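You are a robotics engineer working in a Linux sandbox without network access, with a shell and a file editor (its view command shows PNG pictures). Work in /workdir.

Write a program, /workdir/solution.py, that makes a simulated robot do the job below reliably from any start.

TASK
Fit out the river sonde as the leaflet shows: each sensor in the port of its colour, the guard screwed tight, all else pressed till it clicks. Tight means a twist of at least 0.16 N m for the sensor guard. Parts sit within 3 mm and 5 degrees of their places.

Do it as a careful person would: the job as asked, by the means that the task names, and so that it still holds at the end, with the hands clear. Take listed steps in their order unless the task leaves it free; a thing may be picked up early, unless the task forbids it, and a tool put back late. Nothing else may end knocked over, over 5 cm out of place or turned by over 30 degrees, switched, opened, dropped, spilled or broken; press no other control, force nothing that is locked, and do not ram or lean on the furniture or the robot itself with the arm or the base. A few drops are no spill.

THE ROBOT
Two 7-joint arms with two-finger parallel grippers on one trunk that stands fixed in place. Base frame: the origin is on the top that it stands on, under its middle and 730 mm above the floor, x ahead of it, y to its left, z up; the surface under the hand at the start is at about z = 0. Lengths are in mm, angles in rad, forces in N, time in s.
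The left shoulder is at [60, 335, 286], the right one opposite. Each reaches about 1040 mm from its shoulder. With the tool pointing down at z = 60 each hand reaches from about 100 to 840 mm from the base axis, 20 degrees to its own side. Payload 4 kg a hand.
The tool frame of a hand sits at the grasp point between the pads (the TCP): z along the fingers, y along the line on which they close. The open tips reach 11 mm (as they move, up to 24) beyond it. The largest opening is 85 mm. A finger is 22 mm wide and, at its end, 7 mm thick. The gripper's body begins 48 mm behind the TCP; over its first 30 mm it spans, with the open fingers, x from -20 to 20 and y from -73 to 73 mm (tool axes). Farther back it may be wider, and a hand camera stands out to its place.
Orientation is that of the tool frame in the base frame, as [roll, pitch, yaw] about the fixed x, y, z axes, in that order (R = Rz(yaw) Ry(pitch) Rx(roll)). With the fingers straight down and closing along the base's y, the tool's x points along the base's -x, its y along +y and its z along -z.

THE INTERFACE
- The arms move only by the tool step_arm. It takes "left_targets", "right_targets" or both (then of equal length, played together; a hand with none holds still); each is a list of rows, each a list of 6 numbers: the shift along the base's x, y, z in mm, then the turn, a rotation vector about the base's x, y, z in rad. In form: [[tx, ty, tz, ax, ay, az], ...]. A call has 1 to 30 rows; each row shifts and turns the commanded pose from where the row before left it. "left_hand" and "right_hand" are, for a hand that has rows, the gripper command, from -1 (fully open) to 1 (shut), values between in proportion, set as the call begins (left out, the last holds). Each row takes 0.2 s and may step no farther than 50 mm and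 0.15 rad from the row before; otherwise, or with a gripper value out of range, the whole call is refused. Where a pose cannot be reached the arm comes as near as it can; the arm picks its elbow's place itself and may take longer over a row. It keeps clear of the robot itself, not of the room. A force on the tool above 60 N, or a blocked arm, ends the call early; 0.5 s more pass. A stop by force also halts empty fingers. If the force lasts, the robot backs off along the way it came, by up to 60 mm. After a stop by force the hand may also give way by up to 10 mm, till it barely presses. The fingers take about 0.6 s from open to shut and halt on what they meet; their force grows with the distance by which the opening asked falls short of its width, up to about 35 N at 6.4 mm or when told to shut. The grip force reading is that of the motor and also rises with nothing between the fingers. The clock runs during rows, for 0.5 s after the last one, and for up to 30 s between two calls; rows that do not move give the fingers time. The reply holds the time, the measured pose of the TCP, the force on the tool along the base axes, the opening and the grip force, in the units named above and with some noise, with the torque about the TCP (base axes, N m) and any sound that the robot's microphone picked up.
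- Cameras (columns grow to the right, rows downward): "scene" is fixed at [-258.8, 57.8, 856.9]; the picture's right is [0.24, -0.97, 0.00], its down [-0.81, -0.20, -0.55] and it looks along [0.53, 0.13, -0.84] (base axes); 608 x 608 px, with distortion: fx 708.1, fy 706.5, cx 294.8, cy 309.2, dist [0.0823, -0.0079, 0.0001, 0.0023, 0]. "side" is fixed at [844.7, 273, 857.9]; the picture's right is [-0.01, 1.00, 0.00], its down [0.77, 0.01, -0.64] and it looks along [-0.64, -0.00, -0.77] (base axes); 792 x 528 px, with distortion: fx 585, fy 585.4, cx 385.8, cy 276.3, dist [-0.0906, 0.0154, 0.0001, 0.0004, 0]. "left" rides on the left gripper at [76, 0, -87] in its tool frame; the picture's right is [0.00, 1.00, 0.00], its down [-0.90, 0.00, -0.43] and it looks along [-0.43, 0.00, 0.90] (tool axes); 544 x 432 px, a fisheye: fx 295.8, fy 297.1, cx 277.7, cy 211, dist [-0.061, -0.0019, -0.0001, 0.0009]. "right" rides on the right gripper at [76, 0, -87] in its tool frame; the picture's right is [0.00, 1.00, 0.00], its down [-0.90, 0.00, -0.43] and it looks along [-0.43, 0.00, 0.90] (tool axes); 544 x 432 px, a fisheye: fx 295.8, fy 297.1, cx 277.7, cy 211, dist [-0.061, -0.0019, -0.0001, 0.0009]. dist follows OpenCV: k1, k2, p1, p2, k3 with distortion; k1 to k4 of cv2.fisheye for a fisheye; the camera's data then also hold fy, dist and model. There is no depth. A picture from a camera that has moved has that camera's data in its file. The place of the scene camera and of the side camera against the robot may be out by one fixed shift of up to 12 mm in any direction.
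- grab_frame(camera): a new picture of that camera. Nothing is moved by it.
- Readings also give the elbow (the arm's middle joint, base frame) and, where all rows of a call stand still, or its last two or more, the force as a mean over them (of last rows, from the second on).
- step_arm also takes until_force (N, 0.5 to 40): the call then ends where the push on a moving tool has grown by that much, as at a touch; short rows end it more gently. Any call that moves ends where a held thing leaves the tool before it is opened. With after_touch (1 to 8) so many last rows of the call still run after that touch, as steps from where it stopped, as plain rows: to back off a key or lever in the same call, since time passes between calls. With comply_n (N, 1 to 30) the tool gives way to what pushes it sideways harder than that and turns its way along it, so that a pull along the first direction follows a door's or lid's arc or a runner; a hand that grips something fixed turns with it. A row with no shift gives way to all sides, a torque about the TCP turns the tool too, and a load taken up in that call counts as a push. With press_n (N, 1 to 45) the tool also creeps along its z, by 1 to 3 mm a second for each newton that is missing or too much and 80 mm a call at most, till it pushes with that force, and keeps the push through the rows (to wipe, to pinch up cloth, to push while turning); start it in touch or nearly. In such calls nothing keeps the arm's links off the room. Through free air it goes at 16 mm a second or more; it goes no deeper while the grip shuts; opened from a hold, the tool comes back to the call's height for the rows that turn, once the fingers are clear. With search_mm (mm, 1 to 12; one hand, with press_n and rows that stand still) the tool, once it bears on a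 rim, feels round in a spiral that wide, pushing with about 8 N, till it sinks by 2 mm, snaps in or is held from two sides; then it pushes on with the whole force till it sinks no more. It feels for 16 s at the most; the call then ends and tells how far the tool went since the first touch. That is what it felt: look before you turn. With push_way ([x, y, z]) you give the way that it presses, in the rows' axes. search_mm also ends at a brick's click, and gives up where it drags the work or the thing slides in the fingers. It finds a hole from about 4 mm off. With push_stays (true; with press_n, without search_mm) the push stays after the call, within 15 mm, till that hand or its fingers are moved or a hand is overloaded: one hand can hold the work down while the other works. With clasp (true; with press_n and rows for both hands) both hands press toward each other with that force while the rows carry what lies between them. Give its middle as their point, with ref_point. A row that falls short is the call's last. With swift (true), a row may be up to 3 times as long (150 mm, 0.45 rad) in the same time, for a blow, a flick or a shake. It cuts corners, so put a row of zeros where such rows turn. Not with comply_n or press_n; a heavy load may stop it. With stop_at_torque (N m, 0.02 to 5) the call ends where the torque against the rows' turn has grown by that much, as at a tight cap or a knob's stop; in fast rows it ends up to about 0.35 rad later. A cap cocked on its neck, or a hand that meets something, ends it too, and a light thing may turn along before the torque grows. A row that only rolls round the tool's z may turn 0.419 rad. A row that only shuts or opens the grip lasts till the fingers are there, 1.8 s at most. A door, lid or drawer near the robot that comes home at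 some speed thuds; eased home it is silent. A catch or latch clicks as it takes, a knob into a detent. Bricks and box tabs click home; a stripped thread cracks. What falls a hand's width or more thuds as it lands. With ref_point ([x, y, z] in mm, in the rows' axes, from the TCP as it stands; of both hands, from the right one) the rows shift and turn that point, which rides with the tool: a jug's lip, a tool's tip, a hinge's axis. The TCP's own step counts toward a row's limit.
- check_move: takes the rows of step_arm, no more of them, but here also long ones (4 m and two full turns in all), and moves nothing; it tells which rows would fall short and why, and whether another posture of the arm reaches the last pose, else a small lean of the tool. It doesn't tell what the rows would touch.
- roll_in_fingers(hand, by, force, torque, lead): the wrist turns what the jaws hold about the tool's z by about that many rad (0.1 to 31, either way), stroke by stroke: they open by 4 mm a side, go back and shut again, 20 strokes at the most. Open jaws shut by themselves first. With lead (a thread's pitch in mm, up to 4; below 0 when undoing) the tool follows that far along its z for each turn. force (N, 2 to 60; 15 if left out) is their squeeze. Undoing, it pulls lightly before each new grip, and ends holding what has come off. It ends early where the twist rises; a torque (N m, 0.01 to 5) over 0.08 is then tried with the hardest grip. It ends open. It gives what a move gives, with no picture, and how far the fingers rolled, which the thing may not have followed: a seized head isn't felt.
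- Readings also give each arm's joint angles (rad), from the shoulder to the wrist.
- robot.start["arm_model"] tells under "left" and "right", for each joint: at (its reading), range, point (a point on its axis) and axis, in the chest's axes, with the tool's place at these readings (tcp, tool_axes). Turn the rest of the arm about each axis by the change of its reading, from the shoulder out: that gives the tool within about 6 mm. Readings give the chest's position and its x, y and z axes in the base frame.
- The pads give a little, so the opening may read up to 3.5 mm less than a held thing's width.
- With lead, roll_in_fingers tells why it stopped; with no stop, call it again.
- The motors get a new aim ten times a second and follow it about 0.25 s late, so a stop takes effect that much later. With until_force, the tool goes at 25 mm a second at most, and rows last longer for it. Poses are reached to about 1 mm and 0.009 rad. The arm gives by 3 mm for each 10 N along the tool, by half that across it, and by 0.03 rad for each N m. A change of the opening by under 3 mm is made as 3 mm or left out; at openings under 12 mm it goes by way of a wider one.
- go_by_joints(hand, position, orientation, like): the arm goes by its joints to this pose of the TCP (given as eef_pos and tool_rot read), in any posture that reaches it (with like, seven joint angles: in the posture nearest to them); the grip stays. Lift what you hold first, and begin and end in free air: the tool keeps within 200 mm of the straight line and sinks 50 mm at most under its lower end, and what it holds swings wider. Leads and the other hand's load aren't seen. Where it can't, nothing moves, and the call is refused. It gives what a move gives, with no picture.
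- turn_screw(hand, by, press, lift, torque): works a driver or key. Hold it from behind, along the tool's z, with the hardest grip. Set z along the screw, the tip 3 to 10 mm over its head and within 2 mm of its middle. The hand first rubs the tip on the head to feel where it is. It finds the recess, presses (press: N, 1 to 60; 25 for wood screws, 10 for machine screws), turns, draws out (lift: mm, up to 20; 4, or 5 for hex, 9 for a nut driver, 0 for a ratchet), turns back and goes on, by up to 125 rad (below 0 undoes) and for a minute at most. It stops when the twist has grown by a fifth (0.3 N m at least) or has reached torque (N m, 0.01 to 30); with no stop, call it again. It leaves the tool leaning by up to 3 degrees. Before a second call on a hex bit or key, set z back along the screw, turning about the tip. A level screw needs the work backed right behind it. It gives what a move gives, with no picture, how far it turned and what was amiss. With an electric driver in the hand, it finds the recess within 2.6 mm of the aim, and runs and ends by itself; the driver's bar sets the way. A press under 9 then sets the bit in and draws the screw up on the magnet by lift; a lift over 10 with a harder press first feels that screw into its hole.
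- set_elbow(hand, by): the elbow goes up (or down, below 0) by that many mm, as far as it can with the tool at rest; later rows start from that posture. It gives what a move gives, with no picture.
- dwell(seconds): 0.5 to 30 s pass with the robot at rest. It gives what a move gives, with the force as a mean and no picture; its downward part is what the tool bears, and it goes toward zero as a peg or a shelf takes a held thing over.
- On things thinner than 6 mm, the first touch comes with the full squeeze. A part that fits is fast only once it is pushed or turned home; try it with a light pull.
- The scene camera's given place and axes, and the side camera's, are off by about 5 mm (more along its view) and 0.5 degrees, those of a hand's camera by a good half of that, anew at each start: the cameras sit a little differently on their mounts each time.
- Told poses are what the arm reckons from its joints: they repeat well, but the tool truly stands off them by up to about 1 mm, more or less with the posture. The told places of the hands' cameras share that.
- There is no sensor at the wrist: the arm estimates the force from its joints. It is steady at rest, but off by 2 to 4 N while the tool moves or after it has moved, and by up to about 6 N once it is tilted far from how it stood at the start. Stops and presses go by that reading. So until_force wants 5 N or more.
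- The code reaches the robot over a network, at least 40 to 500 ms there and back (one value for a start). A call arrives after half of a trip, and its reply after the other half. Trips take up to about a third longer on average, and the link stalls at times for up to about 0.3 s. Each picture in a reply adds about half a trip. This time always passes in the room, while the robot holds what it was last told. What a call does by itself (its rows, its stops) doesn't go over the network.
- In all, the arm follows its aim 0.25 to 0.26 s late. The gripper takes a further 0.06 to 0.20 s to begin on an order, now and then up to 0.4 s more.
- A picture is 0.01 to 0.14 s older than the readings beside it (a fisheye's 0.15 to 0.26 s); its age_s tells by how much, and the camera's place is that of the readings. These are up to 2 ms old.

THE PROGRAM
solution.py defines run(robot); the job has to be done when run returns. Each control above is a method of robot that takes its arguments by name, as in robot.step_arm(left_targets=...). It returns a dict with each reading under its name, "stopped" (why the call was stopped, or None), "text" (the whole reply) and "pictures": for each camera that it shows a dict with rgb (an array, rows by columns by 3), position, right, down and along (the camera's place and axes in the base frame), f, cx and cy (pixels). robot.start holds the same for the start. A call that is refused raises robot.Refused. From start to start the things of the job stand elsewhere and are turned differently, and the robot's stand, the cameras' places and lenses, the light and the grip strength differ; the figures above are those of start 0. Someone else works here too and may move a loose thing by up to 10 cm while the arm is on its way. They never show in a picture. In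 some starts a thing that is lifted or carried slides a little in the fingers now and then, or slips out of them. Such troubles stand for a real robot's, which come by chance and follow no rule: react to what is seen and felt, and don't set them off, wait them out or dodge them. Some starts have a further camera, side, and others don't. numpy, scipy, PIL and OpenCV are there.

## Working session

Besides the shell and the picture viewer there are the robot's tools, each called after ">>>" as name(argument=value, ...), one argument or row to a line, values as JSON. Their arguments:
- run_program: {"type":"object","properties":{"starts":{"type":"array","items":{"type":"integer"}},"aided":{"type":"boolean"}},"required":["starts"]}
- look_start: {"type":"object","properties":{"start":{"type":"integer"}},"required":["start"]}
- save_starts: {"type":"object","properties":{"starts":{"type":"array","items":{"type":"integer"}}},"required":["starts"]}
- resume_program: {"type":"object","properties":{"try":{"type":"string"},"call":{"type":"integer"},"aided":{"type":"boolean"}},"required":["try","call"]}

Start 0 reads:
t: 0.0
left_eef_pos: [419.1, 559.2, 361.1]
left_tool_rot: [-3.142, -0.002, 3.14]
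left_wrist_force: [0.0, 0.0, 0.0]
left_ft_torque: [0.0, 0.0, 0.0]
left_opening: 85.1
left_grasp_force: 0.1
left_joint angles: [-0.072, 0.302, 0.71, 1.386, -0.195, 1.525, -2.374]
left_elbow: [189.1, 345.9, 685.9]
right_eef_pos: [375.1, 18.8, 301.2]
right_tool_rot: [3.141, 0.0, -3.142]
right_wrist_force: [0.0, 0.0, 0.0]
right_ft_torque: [0.0, 0.0, 0.0]
right_opening: 85.1
right_grasp_force: 0.0
right_joint angles: [0.836, 0.396, 0.005, 1.377, -0.002, 1.368, 2.311]
right_elbow: [173.0, -213.1, 673.9]
chest position: [-0.1, -0.0, 285.9]
chest axes: [[1.0, -0.0002, 0.0], [0.0002, 1.0, 0.0], [0.0, 0.0, 1.0]]
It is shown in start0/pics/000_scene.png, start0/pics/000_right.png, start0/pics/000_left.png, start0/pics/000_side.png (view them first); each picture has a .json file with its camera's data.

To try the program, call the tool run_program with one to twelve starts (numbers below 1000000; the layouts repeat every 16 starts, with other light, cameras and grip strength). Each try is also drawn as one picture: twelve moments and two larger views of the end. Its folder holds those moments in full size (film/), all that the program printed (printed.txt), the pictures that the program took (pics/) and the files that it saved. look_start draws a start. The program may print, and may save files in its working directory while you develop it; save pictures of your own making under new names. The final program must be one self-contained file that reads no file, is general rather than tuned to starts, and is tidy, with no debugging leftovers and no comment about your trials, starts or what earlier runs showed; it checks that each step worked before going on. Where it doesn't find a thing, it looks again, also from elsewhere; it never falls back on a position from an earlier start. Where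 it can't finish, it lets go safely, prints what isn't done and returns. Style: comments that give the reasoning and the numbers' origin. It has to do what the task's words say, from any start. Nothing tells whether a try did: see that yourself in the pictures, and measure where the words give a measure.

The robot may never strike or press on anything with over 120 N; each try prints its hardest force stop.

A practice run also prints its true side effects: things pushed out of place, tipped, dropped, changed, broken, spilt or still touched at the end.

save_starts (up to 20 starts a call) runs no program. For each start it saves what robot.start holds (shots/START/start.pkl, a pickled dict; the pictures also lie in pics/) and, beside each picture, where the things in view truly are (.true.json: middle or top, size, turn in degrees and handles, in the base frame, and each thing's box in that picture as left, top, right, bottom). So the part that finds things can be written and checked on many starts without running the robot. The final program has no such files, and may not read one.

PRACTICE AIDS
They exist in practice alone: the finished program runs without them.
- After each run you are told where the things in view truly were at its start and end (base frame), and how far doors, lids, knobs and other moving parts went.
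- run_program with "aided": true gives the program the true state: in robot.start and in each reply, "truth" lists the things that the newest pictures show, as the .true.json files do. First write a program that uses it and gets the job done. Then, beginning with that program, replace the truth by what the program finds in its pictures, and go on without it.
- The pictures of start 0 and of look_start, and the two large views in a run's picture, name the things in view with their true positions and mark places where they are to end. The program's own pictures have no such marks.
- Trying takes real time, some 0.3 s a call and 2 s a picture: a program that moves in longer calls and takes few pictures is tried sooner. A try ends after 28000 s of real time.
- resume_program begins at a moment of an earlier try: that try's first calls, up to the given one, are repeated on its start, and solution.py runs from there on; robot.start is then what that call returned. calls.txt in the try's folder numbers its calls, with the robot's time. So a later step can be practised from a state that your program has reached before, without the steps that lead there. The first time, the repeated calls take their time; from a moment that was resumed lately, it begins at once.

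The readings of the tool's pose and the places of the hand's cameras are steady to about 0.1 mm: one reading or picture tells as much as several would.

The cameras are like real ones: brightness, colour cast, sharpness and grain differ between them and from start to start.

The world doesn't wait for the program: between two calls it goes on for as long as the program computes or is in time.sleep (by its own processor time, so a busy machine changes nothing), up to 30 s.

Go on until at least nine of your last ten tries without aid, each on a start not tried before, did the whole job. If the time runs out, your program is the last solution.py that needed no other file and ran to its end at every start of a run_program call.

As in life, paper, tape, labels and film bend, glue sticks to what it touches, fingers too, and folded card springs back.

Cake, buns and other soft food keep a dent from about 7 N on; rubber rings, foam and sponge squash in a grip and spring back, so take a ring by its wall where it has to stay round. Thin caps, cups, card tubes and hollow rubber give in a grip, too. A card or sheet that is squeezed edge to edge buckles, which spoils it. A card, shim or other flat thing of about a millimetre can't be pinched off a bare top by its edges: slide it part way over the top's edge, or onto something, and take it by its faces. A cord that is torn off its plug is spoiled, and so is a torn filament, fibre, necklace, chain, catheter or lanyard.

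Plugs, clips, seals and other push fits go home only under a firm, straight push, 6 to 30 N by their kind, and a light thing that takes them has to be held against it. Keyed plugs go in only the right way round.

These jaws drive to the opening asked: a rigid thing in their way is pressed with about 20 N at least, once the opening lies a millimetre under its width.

```bash
cd /workdir; ls -laR . | head -50; cat start0/pics/*.json; nproc; free -g; python3 -c "import cv2, scipy, numpy, sys; print(sys.version, cv2.__version__, scipy.__version__, numpy.__version__)"; pip list 2>/dev/null
```

```text
.:
total 16
drwxr-xr-x  4 agent agent 4096 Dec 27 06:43 .
drwxr-xr-x 22 root  root  4096 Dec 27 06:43 ..
drwxr-xr-x  2 agent agent 4096 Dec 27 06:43 pics
drwxr-xr-x  3 agent agent 4096 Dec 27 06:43 start0

./pics:
total 8
drwxr-xr-x 2 agent agent 4096 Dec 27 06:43 .
drwxr-xr-x 4 agent agent 4096 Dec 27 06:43 ..

./start0:
total 12
drwxr-xr-x 3 agent agent 4096 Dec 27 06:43 .
drwxr-xr-x 4 agent agent 4096 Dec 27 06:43 ..
drwxr-xr-x 2 agent agent 4096 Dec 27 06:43 pics

./start0/pics:
total 1536
drwxr-xr-x 2 agent agent   4096 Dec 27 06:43 .
drwxr-xr-x 3 agent agent   4096 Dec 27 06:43 ..
-rw-r--r-- 1 agent agent    270 Jan  1  1970 000_left.json
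-rw-r--r-- 1 agent agent 279804 Jan  1  1970 000_left.png
-rw-r--r-- 1 agent agent    267 Jan  1  1970 000_right.json
-rw-r--r-- 1 agent agent 293359 Jan  1  1970 000_right.png
-rw-r--r-- 1 agent agent    273 Jan  1  1970 000_scene.json
-rw-r--r-- 1 agent agent 426913 Jan  1  1970 000_scene.png
-rw-r--r-- 1 agent agent    270 Jan  1  1970 000_side.json
-rw-r--r-- 1 agent agent 540278 Jan  1  1970 000_side.png
{"position": [342.6, 558.8, 448.2], "right": [0.0026, 1.0, 0.0002], "down": [0.9028, -0.0024, 0.4301], "along": [0.4301, -0.0009, -0.9028], "f": 295.8, "cx": 277.7, "cy": 211.0, "fy": 297.1, "dist": [-0.061, -0.0019, -0.0001, 0.0009], "model": "fisheye", "age_s": 0.173}{"position": [299.0, 18.1, 387.7], "right": [0.0008, 1.0, 0.0005], "down": [0.9025, -0.001, 0.4308], "along": [0.4308, 0.0001, -0.9025], "f": 295.8, "cx": 277.7, "cy": 211.0, "fy": 297.1, "dist": [-0.061, -0.0019, -0.0001, 0.0009], "model": "fisheye", "age_s": 0.184}{"position": [-258.8, 57.8, 856.9], "right": [0.2405, -0.9706, 0.0], "down": [-0.8136, -0.2016, -0.5454], "along": [0.5294, 0.1312, -0.8382], "f": 708.1, "cx": 294.8, "cy": 309.2, "fy": 706.5, "dist": [0.0823, -0.0079, 0.0001, 0.0023, 0], "model": "radial", "age_s": 0.024}{"position": [844.7, 273.0, 857.9], "right": [-0.0072, 1.0, 0.0], "down": [0.7694, 0.0055, -0.6387], "along": [-0.6387, -0.0046, -0.7694], "f": 585.0, "cx": 385.8, "cy": 276.3, "fy": 585.4, "dist": [-0.0906, 0.0154, 0.0001, 0.0004, 0], "model": "radial", "age_s": 0.037}2
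               total        used        free      shared  buff/cache   available
Mem:               3           0           3           0           0           3
Swap:              0           0           0
3.13.15 (main, Aug  5 2026, 12:25:43) [GCC 15.3.0] 4.12.0 1.16.1 2.3.5
```

View /workdir/start0/pics/000_scene.png

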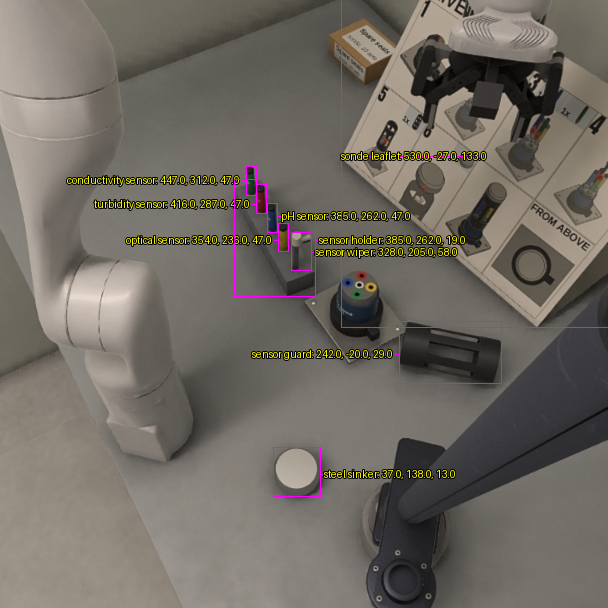

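View /workdir/start0/pics/000_right.png

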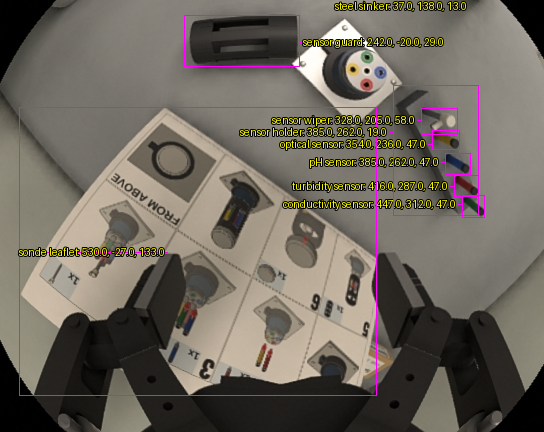

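View /workdir/start0/pics/000_left.png

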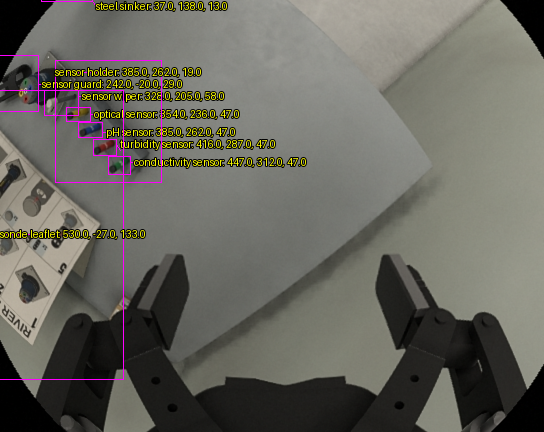

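View /workdir/start0/pics/000_side.png

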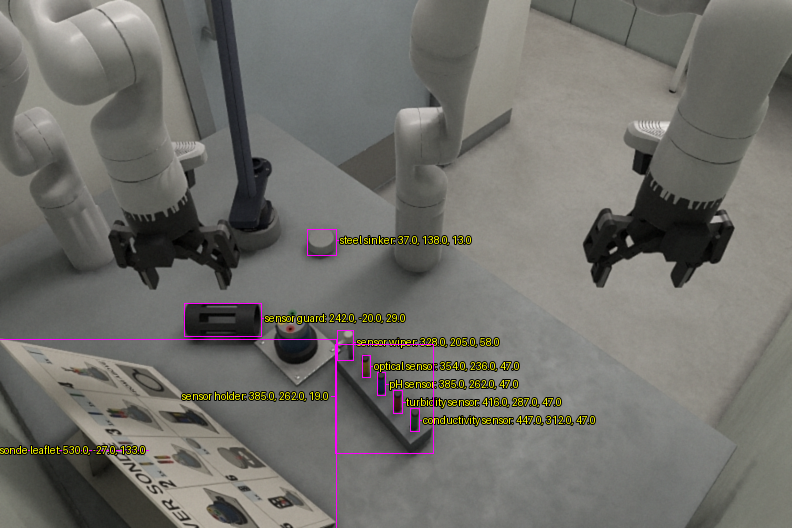

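>>> save_starts(
  starts=[0,1,2,3,4,5,6,7,8,9,10,11,12,13,14,15],
)

```text
shots/0: start.pkl, pics/000_scene.true.json, pics/000_right.true.json, pics/000_left.true.json, pics/000_side.true.json
shots/1: start.pkl, pics/000_scene.true.json, pics/000_right.true.json, pics/000_left.true.json, pics/000_side.true.json
shots/2: start.pkl, pics/000_scene.true.json, pics/000_right.true.json, pics/000_left.true.json, pics/000_side.true.json
shots/3: start.pkl, pics/000_scene.true.json, pics/000_right.true.json, pics/000_left.true.json, pics/000_side.true.json
shots/4: start.pkl, pics/000_scene.true.json, pics/000_right.true.json, pics/000_left.true.json, pics/000_side.true.json
shots/5: start.pkl, pics/000_scene.true.json, pics/000_right.true.json, pics/000_left.true.json, pics/000_side.true.json
shots/6: start.pkl, pics/000_scene.true.json, pics/000_right.true.json, pics/000_left.true.json, pics/000_side.true.json
shots/7: start.pkl, pics/000_scene.true.json, pics/000_right.true.json, pics/000_left.true.json, pics/000_side.true.json
shots/8: start.pkl, pics/000_scene.true.json, pics/000_right.true.json, pics/000_left.true.json, pics/000_side.true.json
shots/9: start.pkl, pics/000_scene.true.json, pics/000_right.true.json, pics/000_left.true.json, pics/000_side.true.json
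shots/10: start.pkl, pics/000_scene.true.json, pics/000_right.true.json, pics/000_left.true.json, pics/000_side.true.json
shots/11: start.pkl, pics/000_scene.true.json, pics/000_right.true.json, pics/000_left.true.json, pics/000_side.true.json
shots/12: start.pkl, pics/000_scene.true.json, pics/000_right.true.json, pics/000_left.true.json, pics/000_side.true.json
shots/13: start.pkl, pics/000_scene.true.json, pics/000_right.true.json, pics/000_left.true.json, pics/000_side.true.json
shots/14: start.pkl, pics/000_scene.true.json, pics/000_right.true.json, pics/000_left.true.json, pics/000_side.true.json
shots/15: start.pkl, pics/000_scene.true.json, pics/000_right.true.json, pics/000_left.true.json, pics/000_side.true.json
```

```bash
cd /workdir; ls shots/0 shots/0/pics; cat shots/0/pics/000_scene.true.json; python3 -c "
import pickle
s=pickle.load(open('shots/0/start.pkl','rb'))
for k,v in s.items():
    if k=='pictures':
        for c,p in v.items():
            print(c,{a:(b.shape if a=='rgb' else b) for a,b in p.items()})
    else: print(k,repr(v))
"
```

```text
shots/0:
pics
start.pkl

shots/0/pics:
000_left.json
000_left.png
000_left.true.json
000_right.json
000_right.png
000_right.true.json
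000_scene.json
000_scene.png
000_scene.true.json
000_side.json
000_side.png
000_side.true.json
{"time_s": 0.0, "things": [{"name": "pH sensor", "centre": [385.0, 262.0, 47.0], "size": [12.0, 12.0, 80.0], "yaw": -141.0, "tilt": 0, "foot_top_z": [7.0, 87.0], "box": [267, 203, 277, 232]}, {"name": "conductivity sensor", "centre": [447.0, 312.0, 47.0], "size": [12.0, 12.0, 80.0], "yaw": -141.0, "tilt": 0, "foot_top_z": [7.0, 87.0], "box": [246, 166, 256, 195]}, {"name": "optical sensor", "centre": [354.0, 236.0, 47.0], "size": [12.0, 12.0, 80.0], "yaw": -141.0, "tilt": 0, "foot_top_z": [7.0, 87.0], "box": [278, 223, 288, 251]}, {"name": "turbidity sensor", "centre": [416.0, 287.0, 47.0], "size": [12.0, 12.0, 80.0], "yaw": -141.0, "tilt": 0, "foot_top_z": [7.0, 87.0], "box": [256, 184, 266, 213]}, {"name": "sensor wiper", "centre": [328.0, 205.0, 58.0], "size": [14.0, 28.0, 102.0], "yaw": -141.0, "tilt": 1, "foot_top_z": [7.0, 109.0], "box": [291, 232, 311, 270]}, {"name": "sensor guard", "centre": [242.0, -20.0, 29.0], "size": [58.0, 58.0, 122.0], "yaw": 90.0, "tilt": 90, "foot_top_z": [0.0, 58.0], "box": [399, 321, 501, 383]}, {"name": "steel sinker", "centre": [37.0, 138.0, 13.0], "size": [58.0, 58.0, 25.0], "yaw": -8.0, "tilt": 0, "foot_top_z": [0.0, 25.0], "box": [273, 447, 320, 496]}, {"name": "sonde leaflet", "centre": [530.0, -27.0, 133.0], "size": [420.0, 193.0, 265.0], "yaw": -127.0, "tilt": 0, "foot_top_z": [0.0, 265.0], "box": [341, -11, 616, 327]}, {"name": "sensor holder", "centre": [385.0, 262.0, 19.0], "size": [196.0, 44.0, 37.0], "yaw": -141.0, "tilt": 0, "foot_top_z": [0.0, 37.0], "box": [234, 179, 315, 296]}]}stopped None
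text 't: 0.0\nleft_eef_pos: [419.1, 559.2, 361.1]\nleft_tool_rot: [-3.142, -0.002, 3.14]\nleft_wrist_force: [0.0, 0.0, 0.0]\nleft_ft_torque: [0.0, 0.0, 0.0]\nleft_opening: 85.1\nleft_grasp_force: 0.1\nleft_joint angles: [-0.072, 0.302, 0.71, 1.386, -0.195, 1.525, -2.374]\nleft_elbow: [189.1, 345.9, 685.9]\nright_eef_pos: [375.1, 18.8, 301.2]\nright_tool_rot: [3.141, 0.0, -3.142]\nright_wrist_force: [0.0, 0.0, 0.0]\nright_ft_torque: [0.0, 0.0, 0.0]\nright_opening: 85.1\nright_grasp_force: 0.0\nright_joint angles: [0.836, 0.396, 0.005, 1.377, -0.002, 1.368, 2.311]\nright_elbow: [173.0, -213.1, 673.9]\nchest position: [-0.1, -0.0, 285.9]\nchest axes: [[1.0, -0.0002, 0.0], [0.0002, 1.0, 0.0], [0.0, 0.0, 1.0]]'
t 0.0
left_eef_pos [419.1, 559.2, 361.1]
left_tool_rot [-3.142, -0.002, 3.14]
left_wrist_force [0.0, 0.0, 0.0]
left_ft_torque [0.0, 0.0, 0.0]
left_opening 85.1
left_grasp_force 0.1
left_joint angles [-0.072, 0.302, 0.71, 1.386, -0.195, 1.525, -2.374]
left_elbow [189.1, 345.9, 685.9]
right_eef_pos [375.1, 18.8, 301.2]
right_tool_rot [3.141, 0.0, -3.142]
right_wrist_force [0.0, 0.0, 0.0]
right_ft_torque [0.0, 0.0, 0.0]
right_opening 85.1
right_grasp_force 0.0
right_joint angles [0.836, 0.396, 0.005, 1.377, -0.002, 1.368, 2.311]
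right_elbow [173.0, -213.1, 673.9]
chest position [-0.1, -0.0, 285.9]
chest axes [[1.0, -0.0002, 0.0], [0.0002, 1.0, 0.0], [0.0, 0.0, 1.0]]
scene {'position': array([-258.8,   57.8,  856.9]), 'right': array([ 0.2405, -0.9706,  0.    ]), 'down': array([-0.8136, -0.2016, -0.5454]), 'along': array([ 0.5294,  0.1312, -0.8382]), 'f': 708.1, 'cx': 294.8, 'cy': 309.2, 'fy': 706.5, 'dist': array([ 0.0823, -0.0079,  0.0001,  0.0023,  0.    ]), 'model': 'radial', 'age_s': 0.024, 'rgb': (608, 608, 3)}
right {'position': array([299. ,  18.1, 387.7]), 'right': array([8.e-04, 1.e+00, 5.e-04]), 'down': array([ 0.9025, -0.001 ,  0.4308]), 'along': array([ 4.308e-01,  1.000e-04, -9.025e-01]), 'f': 295.8, 'cx': 277.7, 'cy': 211.0, 'fy': 297.1, 'dist': array([-0.061 , -0.0019, -0.0001,  0.0009]), 'model': 'fisheye', 'age_s': 0.184, 'rgb': (432, 544, 3)}
left {'position': array([342.6, 558.8, 448.2]), 'right': array([2.6e-03, 1.0e+00, 2.0e-04]), 'down': array([ 0.9028, -0.0024,  0.4301]), 'along': array([ 4.301e-01, -9.000e-04, -9.028e-01]), 'f': 295.8, 'cx': 277.7, 'cy': 211.0, 'fy': 297.1, 'dist': array([-0.061 , -0.0019, -0.0001,  0.0009]), 'model': 'fisheye', 'age_s': 0.173, 'rgb': (432, 544, 3)}
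side {'position': array([844.7, 273. , 857.9]), 'right': array([-0.0072,  1.    ,  0.    ]), 'down': array([ 0.7694,  0.0055, -0.6387]), 'along': array([-0.6387, -0.0046, -0.7694]), 'f': 585.0, 'cx': 385.8, 'cy': 276.3, 'fy': 585.4, 'dist': array([-0.0906,  0.0154,  0.0001,  0.0004,  0.    ]), 'model': 'radial', 'age_s': 0.037, 'rgb': (528, 792, 3)}
arm_model {'left': {'at': [-0.07086, 0.30264, 0.71017, 1.38527, -0.19513, 1.52577, -2.37312], 'range': [[-3.05433, 3.05433], [-2.19911, 2.19911], [-3.05433, 3.05433], [0.03491, 2.53073], [-3.05433, 3.05433], [-2.04204, 2.04204], [-3.05433, 3.05433]], 'point': [[60.0, 330.0, -128.3], [59.6, 335.4, 0.0], [121.7, 346.2, 200.9], [188.6, 346.1, 400.4], [342.7, 486.1, 389.6], [419.0, 559.4, 384.7], [418.9, 559.2, 217.3]], 'axis': [[0.0, 0.0, -1.0], [-0.0709, 0.9975, 0.0], [0.2973, 0.0211, 0.9546], [-0.6745, 0.7123, 0.1943], [0.719, 0.6934, -0.0461], [-0.6942, 0.7198, 0.0006], [-0.0011, -0.0003, -1.0]], 'slides': [False, False, False, False, False, False, False], 'tcp': [418.8, 559.2, 75.2], 'tool_axes': [[-1.0, 0.0012, 0.0011], [0.0012, 1.0, -0.0003], [-0.0011, -0.0003, -1.0]]}, 'right': {'at': [0.83584, 0.39619, 0.00436, 1.37724, -0.00227, 1.36834, 2.31099], 'range': [[-3.05433, 3.05433], [-2.19911, 2.19911], [-3.05433, 3.05433], [0.03491, 2.53073], [-3.05433, 3.05433], [-2.04204, 2.04204], [-3.05433, 3.05433]], 'point': [[60.0, -330.0, -128.3], [64.0, -333.6, 0.0], [123.2, -277.6, 194.1], [172.9, -213.1, 388.2], [305.8, -58.0, 346.2], [375.6, 18.8, 324.9], [375.4, 19.0, 157.5]], 'axis': [[0.0, 0.0, 1.0], [-0.7418, 0.6706, 0.0], [-0.2588, -0.2863, -0.9225], [-0.7391, 0.6736, -0.0017], [-0.6601, -0.7237, 0.2012], [-0.7388, 0.6739, 0.0005], [0.0005, -0.0002, 1.0]], 'slides': [False, False, False, False, False, False, False], 'tcp':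 [375.3, 19.0, 15.4], 'tool_axes': [[-1.0, -0.0007, 0.0005], [-0.0007, 1.0, 0.0002], [-0.0005, 0.0002, -1.0]]}}
```

```bash
cd /workdir; mkdir -p dev; cat > dev/summ.py <<'E'
import json,glob,pickle,sys
import numpy as np
for s in range(16):
    st=pickle.load(open(f'shots/{s}/start.pkl','rb'))
    print('== start',s,list(st['pictures']),st['left_eef_pos'],st['right_eef_pos'],st['chest position'],st['left_tool_rot'],st['right_tool_rot'], st['pictures']['scene']['position'], st['pictures']['scene']['rgb'].shape,st['pictures']['right']['rgb'].shape,st['pictures']['right']['f'])
    T={}
    for f in glob.glob(f'shots/{s}/pics/*.true.json'):
        for t in json.load(open(f))['things']: T[t['name']]=t
    for n in sorted(T):
        t=T[n]; print('   ',n,t['centre'],t['size'],t['yaw'],t['tilt'],t['foot_top_z'],{k:v for k,v in t.items() if k not in('name','centre','size','yaw','tilt','foot_top_z','box')} or '')
E
python3 dev/summ.py
python3 -c "
from PIL import Image
for k in range(4):
    W=Image.new('RGB',(1400,1400))
    for i in range(4):
        im=Image.open(f'shots/{k*4+i}/pics/000_scene.png'); W.paste(im.resize((700,700*im.size[1]//im.size[0])),(700*(i%2),700*(i//2)))
    W.save(f'dev/sc{k}.png')
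"
```

```text
== start 0 ['scene', 'right', 'left', 'side'] [419.1, 559.2, 361.1] [375.1, 18.8, 301.2] [-0.1, -0.0, 285.9] [-3.142, -0.002, 3.14] [3.141, 0.0, -3.142] [-258.8   57.8  856.9] (608, 608, 3) (432, 544, 3) 295.8
    conductivity sensor [447.0, 312.0, 47.0] [12.0, 12.0, 80.0] -141.0 0 [7.0, 87.0] 
    optical sensor [354.0, 236.0, 47.0] [12.0, 12.0, 80.0] -141.0 0 [7.0, 87.0] 
    pH sensor [385.0, 262.0, 47.0] [12.0, 12.0, 80.0] -141.0 0 [7.0, 87.0] 
    sensor guard [242.0, -20.0, 29.0] [58.0, 58.0, 122.0] 90.0 90 [0.0, 58.0] 
    sensor holder [385.0, 262.0, 19.0] [196.0, 44.0, 37.0] -141.0 0 [0.0, 37.0] 
    sensor wiper [328.0, 205.0, 58.0] [14.0, 28.0, 102.0] -141.0 1 [7.0, 109.0] 
    sonde leaflet [530.0, -27.0, 133.0] [420.0, 193.0, 265.0] -127.0 0 [0.0, 265.0] 
    steel sinker [37.0, 138.0, 13.0] [58.0, 58.0, 25.0] -8.0 0 [0.0, 25.0] 
    turbidity sensor [416.0, 287.0, 47.0] [12.0, 12.0, 80.0] -141.0 0 [7.0, 87.0] 
== start 1 ['scene', 'right', 'left', 'side'] [389.8, 244.6, 350.4] [443.3, -121.3, 289.8] [0.0, 0.0, 285.7] [-3.141, 0.0, -3.14] [-3.141, -0.002, 3.14] [  8.  436.2 818.1] (608, 608, 3) (432, 544, 3) 295.8
    conductivity sensor [280.0, 261.0, 47.0] [12.0, 12.0, 80.0] -68.0 0 [7.0, 87.0] 
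    optical sensor [325.0, 150.0, 47.0] [12.0, 12.0, 80.0] -68.0 0 [7.0, 87.0] 
    pH sensor [310.0, 187.0, 47.0] [12.0, 12.0, 80.0] -68.0 0 [7.0, 87.0] 
    sensor guard [157.0, -95.0, 29.0] [58.0, 58.0, 122.0] 34.0 90 [0.0, 58.0] 
    sensor holder [310.0, 187.0, 19.0] [196.0, 44.0, 37.0] -68.0 0 [0.0, 37.0] 
    sensor wiper [347.0, 117.0, 58.0] [14.0, 28.0, 102.0] -68.0 1 [7.0, 109.0] 
    sonde leaflet [572.0, 60.0, 133.0] [420.0, 193.0, 265.0] -91.0 0 [0.0, 265.0] 
    steel sinker [374.0, -169.0, 13.0] [58.0, 58.0, 25.0] 127.0 0 [0.0, 25.0] 
    turbidity sensor [295.0, 224.0, 47.0] [12.0, 12.0, 80.0] -68.0 0 [7.0, 87.0] 
== start 2 ['scene', 'right', 'left', 'side'] [407.4, 360.7, 353.3] [375.9, 4.7, 359.1] [-0.1, 0.2, 286.1] [3.14, 0.003, 3.142] [-3.141, 0.0, -3.141] [ 413.4 -500.9  764.3] (608, 608, 3) (432, 544, 3) 295.8
    conductivity sensor [205.0, 314.0, 47.0] [12.0, 12.0, 80.0] -69.0 0 [7.0, 87.0] 
    optical sensor [248.0, 202.0, 47.0] [12.0, 12.0, 80.0] -69.0 0 [7.0, 87.0] 
    pH sensor [234.0, 239.0, 47.0] [12.0, 12.0, 80.0] -69.0 0 [7.0, 87.0] 
    seal packet [540.0, 490.0, 20.0] [110.0, 80.0, 40.0] -86.0 0 [0.0, 40.0] 
    sensor guard [85.0, -130.0, 29.0] [58.0, 58.0, 122.0] 178.0 90 [0.0, 58.0] 
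    sensor holder [234.0, 239.0, 19.0] [196.0, 44.0, 37.0] -69.0 0 [0.0, 37.0] 
    sensor wiper [270.0, 168.0, 58.0] [14.0, 28.0, 102.0] -69.0 1 [7.0, 109.0] 
    sonde leaflet [485.0, -50.0, 133.0] [420.0, 193.0, 265.0] -87.0 0 [0.0, 265.0] 
    steel sinker [283.0, -187.0, 13.0] [58.0, 58.0, 25.0] 151.0 0 [0.0, 25.0] 
    turbidity sensor [219.0, 276.0, 47.0] [12.0, 12.0, 80.0] -69.0 0 [7.0, 87.0] 
== start 3 ['scene', 'right', 'left', 'side'] [433.5, 153.8, 346.6] [466.1, -278.8, 344.0] [-0.1, -0.0, 285.8] [-3.141, 0.0, -3.14] [3.141, 0.0, -3.141] [-210.4  350.9  826.5] (608, 608, 3) (432, 544, 3) 295.8
    conductivity sensor [277.0, 183.0, 47.0] [12.0, 12.0, 80.0] -64.0 0 [7.0, 87.0] 
    optical sensor [330.0, 75.0, 47.0] [12.0, 12.0, 80.0] -64.0 0 [7.0, 87.0] 
    pH sensor [312.0, 111.0, 47.0] [12.0, 12.0, 80.0] -64.0 0 [7.0, 87.0] 
    seal packet [540.0, 340.0, 20.0] [110.0, 80.0, 40.0] -86.0 0 [0.0, 40.0] 
    sensor guard [294.0, -291.0, 29.0] [58.0, 58.0, 122.0] -119.0 90 [0.0, 58.0] 
    sensor holder [312.0, 111.0, 19.0] [196.0, 44.0, 37.0] -64.0 0 [0.0, 37.0] 
    sensor wiper [354.0, 43.0, 58.0] [14.0, 28.0, 102.0] -64.0 1 [7.0, 109.0] 
    sonde leaflet [498.0, -172.0, 133.0] [420.0, 193.0, 265.0] -87.0 0 [0.0, 265.0] 
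    steel sinker [68.0, -160.0, 13.0] [58.0, 58.0, 25.0] 168.0 0 [0.0, 25.0] 
    turbidity sensor [295.0, 147.0, 47.0] [12.0, 12.0, 80.0] -64.0 0 [7.0, 87.0] 
== start 4 ['scene', 'right', 'left', 'side'] [469.3, 274.0, 283.4] [451.7, -86.3, 289.2] [0.1, 0.1, 285.7] [-3.14, 0.0, -3.138] [3.142, 0.002, -3.14] [-120.3 -270.2  846.9] (608, 608, 3) (432, 544, 3) 295.8
    conductivity sensor [276.0, 217.0, 47.0] [12.0, 12.0, 80.0] -117.0 0 [7.0, 87.0] 
    optical sensor [221.0, 110.0, 47.0] [12.0, 12.0, 80.0] -117.0 0 [7.0, 87.0] 
    pH sensor [239.0, 145.0, 47.0] [12.0, 12.0, 80.0] -117.0 0 [7.0, 87.0] 
    seal packet [640.0, 540.0, 20.0] [110.0, 80.0, 40.0] -86.0 0 [0.0, 40.0] 
    sensor guard [220.0, -146.0, 29.0] [58.0, 58.0, 122.0] 52.0 90 [0.0, 58.0] 
    sensor holder [239.0, 145.0, 19.0] [196.0, 44.0, 37.0] -117.0 0 [0.0, 37.0] 
    sensor wiper [210.0, 71.0, 58.0] [14.0, 28.0, 102.0] -117.0 1 [7.0, 109.0] 
    sonde leaflet [583.0, 12.0, 133.0] [420.0, 193.0, 265.0] -92.0 0 [0.0, 265.0] 
    steel sinker [419.0, -123.0, 13.0] [58.0, 58.0, 25.0] -40.0 0 [0.0, 25.0] 
    turbidity sensor [258.0, 181.0, 47.0] [12.0, 12.0, 80.0] -117.0 0 [7.0, 87.0] 
== start 5 ['scene', 'right', 'left', 'side'] [383.7, 495.1, 327.9] [375.2, 33.5, 252.0] [0.1, -0.1, 285.8] [-3.142, -0.002, -3.141] [3.141, 0.002, -3.141] [-154.2 -340.6  822.7] (608, 608, 3) (432, 544, 3) 295.8
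    conductivity sensor [207.0, 409.0, 47.0] [12.0, 12.0, 80.0] -98.0 0 [7.0, 87.0] 
    optical sensor [190.0, 291.0, 47.0] [12.0, 12.0, 80.0] -98.0 0 [7.0, 87.0] 
    pH sensor [195.0, 330.0, 47.0] [12.0, 12.0, 80.0] -98.0 0 [7.0, 87.0] 
    seal packet [540.0, 540.0, 20.0] [110.0, 80.0, 40.0] -86.0 0 [0.0, 40.0] 
    sensor guard [184.0, -26.0, 29.0] [58.0, 58.0, 122.0] -178.0 90 [0.0, 58.0] 
    sensor holder [195.0, 330.0, 19.0] [196.0, 44.0, 37.0] -98.0 0 [0.0, 37.0] 
    sensor wiper [192.0, 250.0, 58.0] [14.0, 28.0, 102.0] -98.0 1 [7.0, 109.0] 
    sonde leaflet [437.0, 183.0, 133.0] [420.0, 193.0, 265.0] -79.0 0 [0.0, 265.0] 
    steel sinker [198.0, -129.0, 13.0] [58.0, 58.0, 25.0] -156.0 0 [0.0, 25.0] 
    turbidity sensor [201.0, 370.0, 47.0] [12.0, 12.0, 80.0] -98.0 0 [7.0, 87.0] 
== start 6 ['scene', 'right', 'left', 'side'] [453.2, 434.1, 293.6] [376.7, -11.5, 287.2] [-0.1, 0.1, 285.7] [-3.14, 0.002, 3.14] [-3.141, 0.002, 3.141] [-384.8   91.5  748.4] (608, 608, 3) (432, 544, 3) 295.8
    conductivity sensor [563.0, 215.0, 47.0] [12.0, 12.0, 80.0] -157.0 0 [7.0, 87.0] 
    optical sensor [452.0, 168.0, 47.0] [12.0, 12.0, 80.0] -157.0 0 [7.0, 87.0] 
    pH sensor [489.0, 184.0, 47.0] [12.0, 12.0, 80.0] -157.0 0 [7.0, 87.0] 
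    sensor guard [262.0, -18.0, 29.0] [58.0, 58.0, 122.0] -148.0 90 [0.0, 58.0] 
    sensor holder [489.0, 184.0, 19.0] [196.0, 44.0, 37.0] -157.0 0 [0.0, 37.0] 
    sensor wiper [419.0, 145.0, 58.0] [14.0, 28.0, 102.0] -157.0 1 [7.0, 109.0] 
    sonde leaflet [436.0, -134.0, 133.0] [420.0, 193.0, 265.0] -138.0 0 [0.0, 265.0] 
    steel sinker [130.0, 156.0, 13.0] [58.0, 58.0, 25.0] -123.0 0 [0.0, 25.0] 
    turbidity sensor [526.0, 199.0, 47.0] [12.0, 12.0, 80.0] -157.0 0 [7.0, 87.0] 
== start 7 ['scene', 'right', 'left', 'side'] [460.0, 426.4, 275.6] [375.5, 11.6, 343.1] [-0.0, -0.0, 285.7] [3.141, 0.0, -3.14] [-3.138, 0.002, -3.14] [-96.5   5.8 787.1] (608, 608, 3) (432, 544, 3) 295.8
    conductivity sensor [373.0, 392.0, 47.0] [12.0, 12.0, 80.0] -70.0 0 [7.0, 87.0] 
    optical sensor [414.0, 280.0, 47.0] [12.0, 12.0, 80.0] -70.0 0 [7.0, 87.0] 
    pH sensor [400.0, 317.0, 47.0] [12.0, 12.0, 80.0] -70.0 0 [7.0, 87.0] 
    seal packet [640.0, 540.0, 20.0] [110.0, 80.0, 40.0] -86.0 0 [0.0, 40.0] 
    sensor guard [445.0, 27.0, 29.0] [58.0, 58.0, 122.0] 85.0 90 [0.0, 58.0] 
    sensor holder [400.0, 317.0, 19.0] [196.0, 44.0, 37.0] -70.0 0 [0.0, 37.0] 
    sensor wiper [436.0, 245.0, 58.0] [14.0, 28.0, 102.0] -70.0 1 [7.0, 109.0] 
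    sonde leaflet [615.0, 41.0, 133.0] [420.0, 193.0, 265.0] -88.0 0 [0.0, 265.0] 
    steel sinker [379.0, -150.0, 13.0] [58.0, 58.0, 25.0] 121.0 0 [0.0, 25.0] 
    turbidity sensor [386.0, 355.0, 47.0] [12.0, 12.0, 80.0] -70.0 0 [7.0, 87.0] 
== start 8 ['scene', 'right', 'left', 'side'] [421.7, 478.8, 326.0] [369.2, 71.3, 321.0] [-0.2, 0.1, 285.7] [-3.141, 0.002, -3.142] [-3.142, 0.0, -3.141] [-329.2  278.8  810.4] (608, 608, 3) (432, 544, 3) 295.8
    conductivity sensor [403.0, 249.0, 47.0] [12.0, 12.0, 80.0] -167.0 0 [7.0, 87.0] 
    optical sensor [286.0, 222.0, 47.0] [12.0, 12.0, 80.0] -167.0 0 [7.0, 87.0] 
    pH sensor [325.0, 231.0, 47.0] [12.0, 12.0, 80.0] -167.0 0 [7.0, 87.0] 
    sensor guard [197.0, -21.0, 29.0] [58.0, 58.0, 122.0] -89.0 90 [0.0, 58.0] 
    sensor holder [325.0, 231.0, 19.0] [196.0, 44.0, 37.0] -167.0 0 [0.0, 37.0] 
    sensor wiper [249.0, 205.0, 58.0] [14.0, 28.0, 102.0] -167.0 1 [7.0, 109.0] 
    sonde leaflet [444.0, -77.0, 133.0] [420.0, 193.0, 265.0] -138.0 0 [0.0, 265.0] 
    steel sinker [72.0, 148.0, 13.0] [58.0, 58.0, 25.0] -16.0 0 [0.0, 25.0] 
    turbidity sensor [364.0, 240.0, 47.0] [12.0, 12.0, 80.0] -167.0 0 [7.0, 87.0] 
== start 9 ['scene', 'right', 'left', 'side'] [409.3, 210.5, 319.2] [362.9, -99.8, 373.0] [0.1, -0.0, 285.9] [3.14, 0.002, 3.14] [-3.142, 0.0, -3.141] [-261.3 -422.2  695.4] (608, 608, 3) (432, 544, 3) 295.8
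    conductivity sensor [100.0, 215.0, 47.0] [12.0, 12.0, 80.0] -68.0 0 [7.0, 87.0] 
    optical sensor [146.0, 104.0, 47.0] [12.0, 12.0, 80.0] -68.0 0 [7.0, 87.0] 
    pH sensor [130.0, 141.0, 47.0] [12.0, 12.0, 80.0] -68.0 0 [7.0, 87.0] 
    seal packet [540.0, 440.0, 20.0] [110.0, 80.0, 40.0] -86.0 0 [0.0, 40.0] 
    sensor guard [270.0, 122.0, 29.0] [58.0, 58.0, 122.0] -77.0 90 [0.0, 58.0] 
    sensor holder [130.0, 141.0, 19.0] [196.0, 44.0, 37.0] -68.0 0 [0.0, 37.0] 
    sensor wiper [168.0, 71.0, 58.0] [14.0, 28.0, 102.0] -68.0 1 [7.0, 109.0] 
    sonde leaflet [508.0, -10.0, 133.0] [420.0, 193.0, 265.0] -95.0 0 [0.0, 265.0] 
    steel sinker [280.0, -152.0, 13.0] [58.0, 58.0, 25.0] -69.0 0 [0.0, 25.0] 
    turbidity sensor [115.0, 178.0, 47.0] [12.0, 12.0, 80.0] -68.0 0 [7.0, 87.0] 
== start 10 ['scene', 'right', 'left', 'side'] [429.0, 507.7, 286.5] [374.2, 37.8, 344.0] [0.1, 0.1, 285.7] [-3.141, 0.0, 3.142] [3.142, 0.0, 3.141] [-249.4 -514.4  632.7] (608, 608, 3) (432, 544, 3) 295.8
    conductivity sensor [348.0, 416.0, 47.0] [12.0, 12.0, 80.0] -123.0 0 [7.0, 87.0] 
    optical sensor [283.0, 315.0, 47.0] [12.0, 12.0, 80.0] -123.0 0 [7.0, 87.0] 
    pH sensor [304.0, 349.0, 47.0] [12.0, 12.0, 80.0] -123.0 0 [7.0, 87.0] 
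    seal packet [590.0, 590.0, 20.0] [110.0, 80.0, 40.0] -86.0 0 [0.0, 40.0] 
    sensor guard [191.0, 36.0, 29.0] [58.0, 58.0, 122.0] -31.0 90 [0.0, 58.0] 
    sensor holder [304.0, 349.0, 19.0] [196.0, 44.0, 37.0] -123.0 0 [0.0, 37.0] 
    sensor wiper [268.0, 277.0, 58.0] [14.0, 28.0, 102.0] -123.0 1 [7.0, 109.0] 
    sonde leaflet [500.0, 58.0, 133.0] [420.0, 193.0, 265.0] -93.0 0 [0.0, 265.0] 
    steel sinker [294.0, -250.0, 13.0] [58.0, 58.0, 25.0] -57.0 0 [0.0, 25.0] 
    turbidity sensor [326.0, 383.0, 47.0] [12.0, 12.0, 80.0] -123.0 0 [7.0, 87.0] 
== start 11 ['scene', 'right', 'left', 'side'] [506.9, 538.7, 289.6] [376.1, 16.3, 376.8] [0.0, -0.0, 285.9] [3.14, 0.0, 3.141] [-3.142, 0.002, 3.138] [-147.  -297.2  962.8] (608, 608, 3) (432, 544, 3) 295.8
    conductivity sensor [233.0, 318.0, 47.0] [12.0, 12.0, 80.0] -60.0 0 [7.0, 87.0] 
    optical sensor [292.0, 214.0, 47.0] [12.0, 12.0, 80.0] -60.0 0 [7.0, 87.0] 
    pH sensor [272.0, 249.0, 47.0] [12.0, 12.0, 80.0] -60.0 0 [7.0, 87.0] 
    seal packet [590.0, 490.0, 20.0] [110.0, 80.0, 40.0] -86.0 0 [0.0, 40.0] 
    sensor guard [251.0, -297.0, 29.0] [58.0, 58.0, 122.0] 179.0 90 [0.0, 58.0] 
    sensor holder [272.0, 249.0, 19.0] [196.0, 44.0, 37.0] -60.0 0 [0.0, 37.0] 
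    sensor wiper [319.0, 183.0, 58.0] [14.0, 28.0, 102.0] -60.0 1 [7.0, 109.0] 
    sonde leaflet [573.0, 58.0, 133.0] [420.0, 193.0, 265.0] -91.0 0 [0.0, 265.0] 
    steel sinker [237.0, -72.0, 13.0] [58.0, 58.0, 25.0] 128.0 0 [0.0, 25.0] 
    turbidity sensor [253.0, 283.0, 47.0] [12.0, 12.0, 80.0] -60.0 0 [7.0, 87.0] 
== start 12 ['scene', 'right', 'left', 'side'] [416.6, 349.2, 308.1] [456.7, -55.9, 365.7] [-0.1, 0.1, 285.7] [-3.141, 0.0, -3.14] [3.141, 0.002, 3.14] [-90.6  -2.1 791.5] (608, 608, 3) (432, 544, 3) 295.8
    conductivity sensor [150.0, 282.0, 47.0] [12.0, 12.0, 80.0] -65.0 0 [7.0, 87.0] 
    optical sensor [202.0, 173.0, 47.0] [12.0, 12.0, 80.0] -65.0 0 [7.0, 87.0] 
    pH sensor [184.0, 210.0, 47.0] [12.0, 12.0, 80.0] -65.0 0 [7.0, 87.0] 
    seal packet [540.0, 440.0, 20.0] [110.0, 80.0, 40.0] -86.0 0 [0.0, 40.0] 
    sensor guard [259.0, -184.0, 29.0] [58.0, 58.0, 122.0] 59.0 90 [0.0, 58.0] 
    sensor holder [184.0, 210.0, 19.0] [196.0, 44.0, 37.0] -65.0 0 [0.0, 37.0] 
    sensor wiper [226.0, 141.0, 58.0] [14.0, 28.0, 102.0] -65.0 1 [7.0, 109.0] 
    sonde leaflet [484.0, -107.0, 133.0] [420.0, 193.0, 265.0] -98.0 0 [0.0, 265.0] 
    steel sinker [134.0, -228.0, 13.0] [58.0, 58.0, 25.0] 66.0 0 [0.0, 25.0] 
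    turbidity sensor [167.0, 246.0, 47.0] [12.0, 12.0, 80.0] -65.0 0 [7.0, 87.0] 
== start 13 ['scene', 'right', 'left', 'side'] [406.3, 362.3, 334.3] [375.3, -22.8, 300.4] [-0.1, 0.2, 285.8] [-3.142, 0.0, -3.141] [-3.14, 0.002, -3.141] [-88.8 521.6 854.3] (608, 608, 3) (432, 544, 3) 295.8
    conductivity sensor [248.0, 246.0, 47.0] [12.0, 12.0, 80.0] -110.0 0 [7.0, 87.0] 
    optical sensor [208.0, 133.0, 47.0] [12.0, 12.0, 80.0] -110.0 0 [7.0, 87.0] 
    pH sensor [221.0, 171.0, 47.0] [12.0, 12.0, 80.0] -110.0 0 [7.0, 87.0] 
    seal packet [640.0, 540.0, 20.0] [110.0, 80.0, 40.0] -86.0 0 [0.0, 40.0] 
    sensor guard [419.0, 59.0, 29.0] [58.0, 58.0, 122.0] 76.0 90 [0.0, 58.0] 
    sensor holder [221.0, 171.0, 19.0] [196.0, 44.0, 37.0] -110.0 0 [0.0, 37.0] 
    sensor wiper [202.0, 93.0, 58.0] [14.0, 28.0, 102.0] -110.0 1 [7.0, 109.0] 
    sonde leaflet [604.0, 139.0, 133.0] [420.0, 193.0, 265.0] -91.0 0 [0.0, 265.0] 
    steel sinker [436.0, -135.0, 13.0] [58.0, 58.0, 25.0] -36.0 0 [0.0, 25.0] 
    turbidity sensor [235.0, 209.0, 47.0] [12.0, 12.0, 80.0] -110.0 0 [7.0, 87.0] 
== start 14 ['scene', 'right', 'left', 'side'] [430.3, 331.7, 309.0] [453.0, -77.3, 319.0] [0.0, 0.0, 285.7] [-3.141, 0.002, -3.141] [-3.142, 0.0, -3.14] [ 480.7 -366.3  858.5] (608, 608, 3) (432, 544, 3) 295.8
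    conductivity sensor [131.0, 247.0, 47.0] [12.0, 12.0, 80.0] -75.0 0 [7.0, 87.0] 
    optical sensor [162.0, 131.0, 47.0] [12.0, 12.0, 80.0] -75.0 0 [7.0, 87.0] 
    pH sensor [152.0, 170.0, 47.0] [12.0, 12.0, 80.0] -75.0 0 [7.0, 87.0] 
    seal packet [540.0, 440.0, 20.0] [110.0, 80.0, 40.0] -86.0 0 [0.0, 40.0] 
    sensor guard [171.0, -177.0, 29.0] [58.0, 58.0, 122.0] 131.0 90 [0.0, 58.0] 
    sensor holder [152.0, 170.0, 19.0] [196.0, 44.0, 37.0] -75.0 0 [0.0, 37.0] 
    sensor wiper [180.0, 95.0, 58.0] [14.0, 28.0, 102.0] -75.0 1 [7.0, 109.0] 
    sonde leaflet [485.0, -78.0, 133.0] [420.0, 193.0, 265.0] -85.0 0 [0.0, 265.0] 
    steel sinker [311.0, -166.0, 13.0] [58.0, 58.0, 25.0] 154.0 0 [0.0, 25.0] 
    turbidity sensor [142.0, 208.0, 47.0] [12.0, 12.0, 80.0] -75.0 0 [7.0, 87.0] 
== start 15 ['scene', 'right', 'left', 'side'] [427.3, 335.6, 319.3] [372.0, -57.4, 301.0] [-0.0, -0.1, 285.8] [3.142, 0.002, 3.142] [-3.142, 0.0, -3.141] [-174.6 -569.2  624.6] (608, 608, 3) (432, 544, 3) 295.8
    conductivity sensor [330.0, 311.0, 47.0] [12.0, 12.0, 80.0] -85.0 0 [7.0, 87.0] 
    optical sensor [341.0, 191.0, 47.0] [12.0, 12.0, 80.0] -85.0 0 [7.0, 87.0] 
    pH sensor [337.0, 231.0, 47.0] [12.0, 12.0, 80.0] -85.0 0 [7.0, 87.0] 
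    seal packet [590.0, 490.0, 20.0] [110.0, 80.0, 40.0] -86.0 0 [0.0, 40.0] 
    sensor guard [133.0, 59.0, 29.0] [58.0, 58.0, 122.0] 10.0 90 [0.0, 58.0] 
    sensor holder [337.0, 231.0, 19.0] [196.0, 44.0, 37.0] -85.0 0 [0.0, 37.0] 
    sensor wiper [353.0, 152.0, 58.0] [14.0, 28.0, 102.0] -85.0 1 [7.0, 109.0] 
    sonde leaflet [525.0, 37.0, 133.0] [420.0, 193.0, 265.0] -95.0 0 [0.0, 265.0] 
    steel sinker [178.0, -205.0, 13.0] [58.0, 58.0, 25.0] 77.0 0 [0.0, 25.0] 
    turbidity sensor [334.0, 271.0, 47.0] [12.0, 12.0, 80.0] -85.0 0 [7.0, 87.0] 
```

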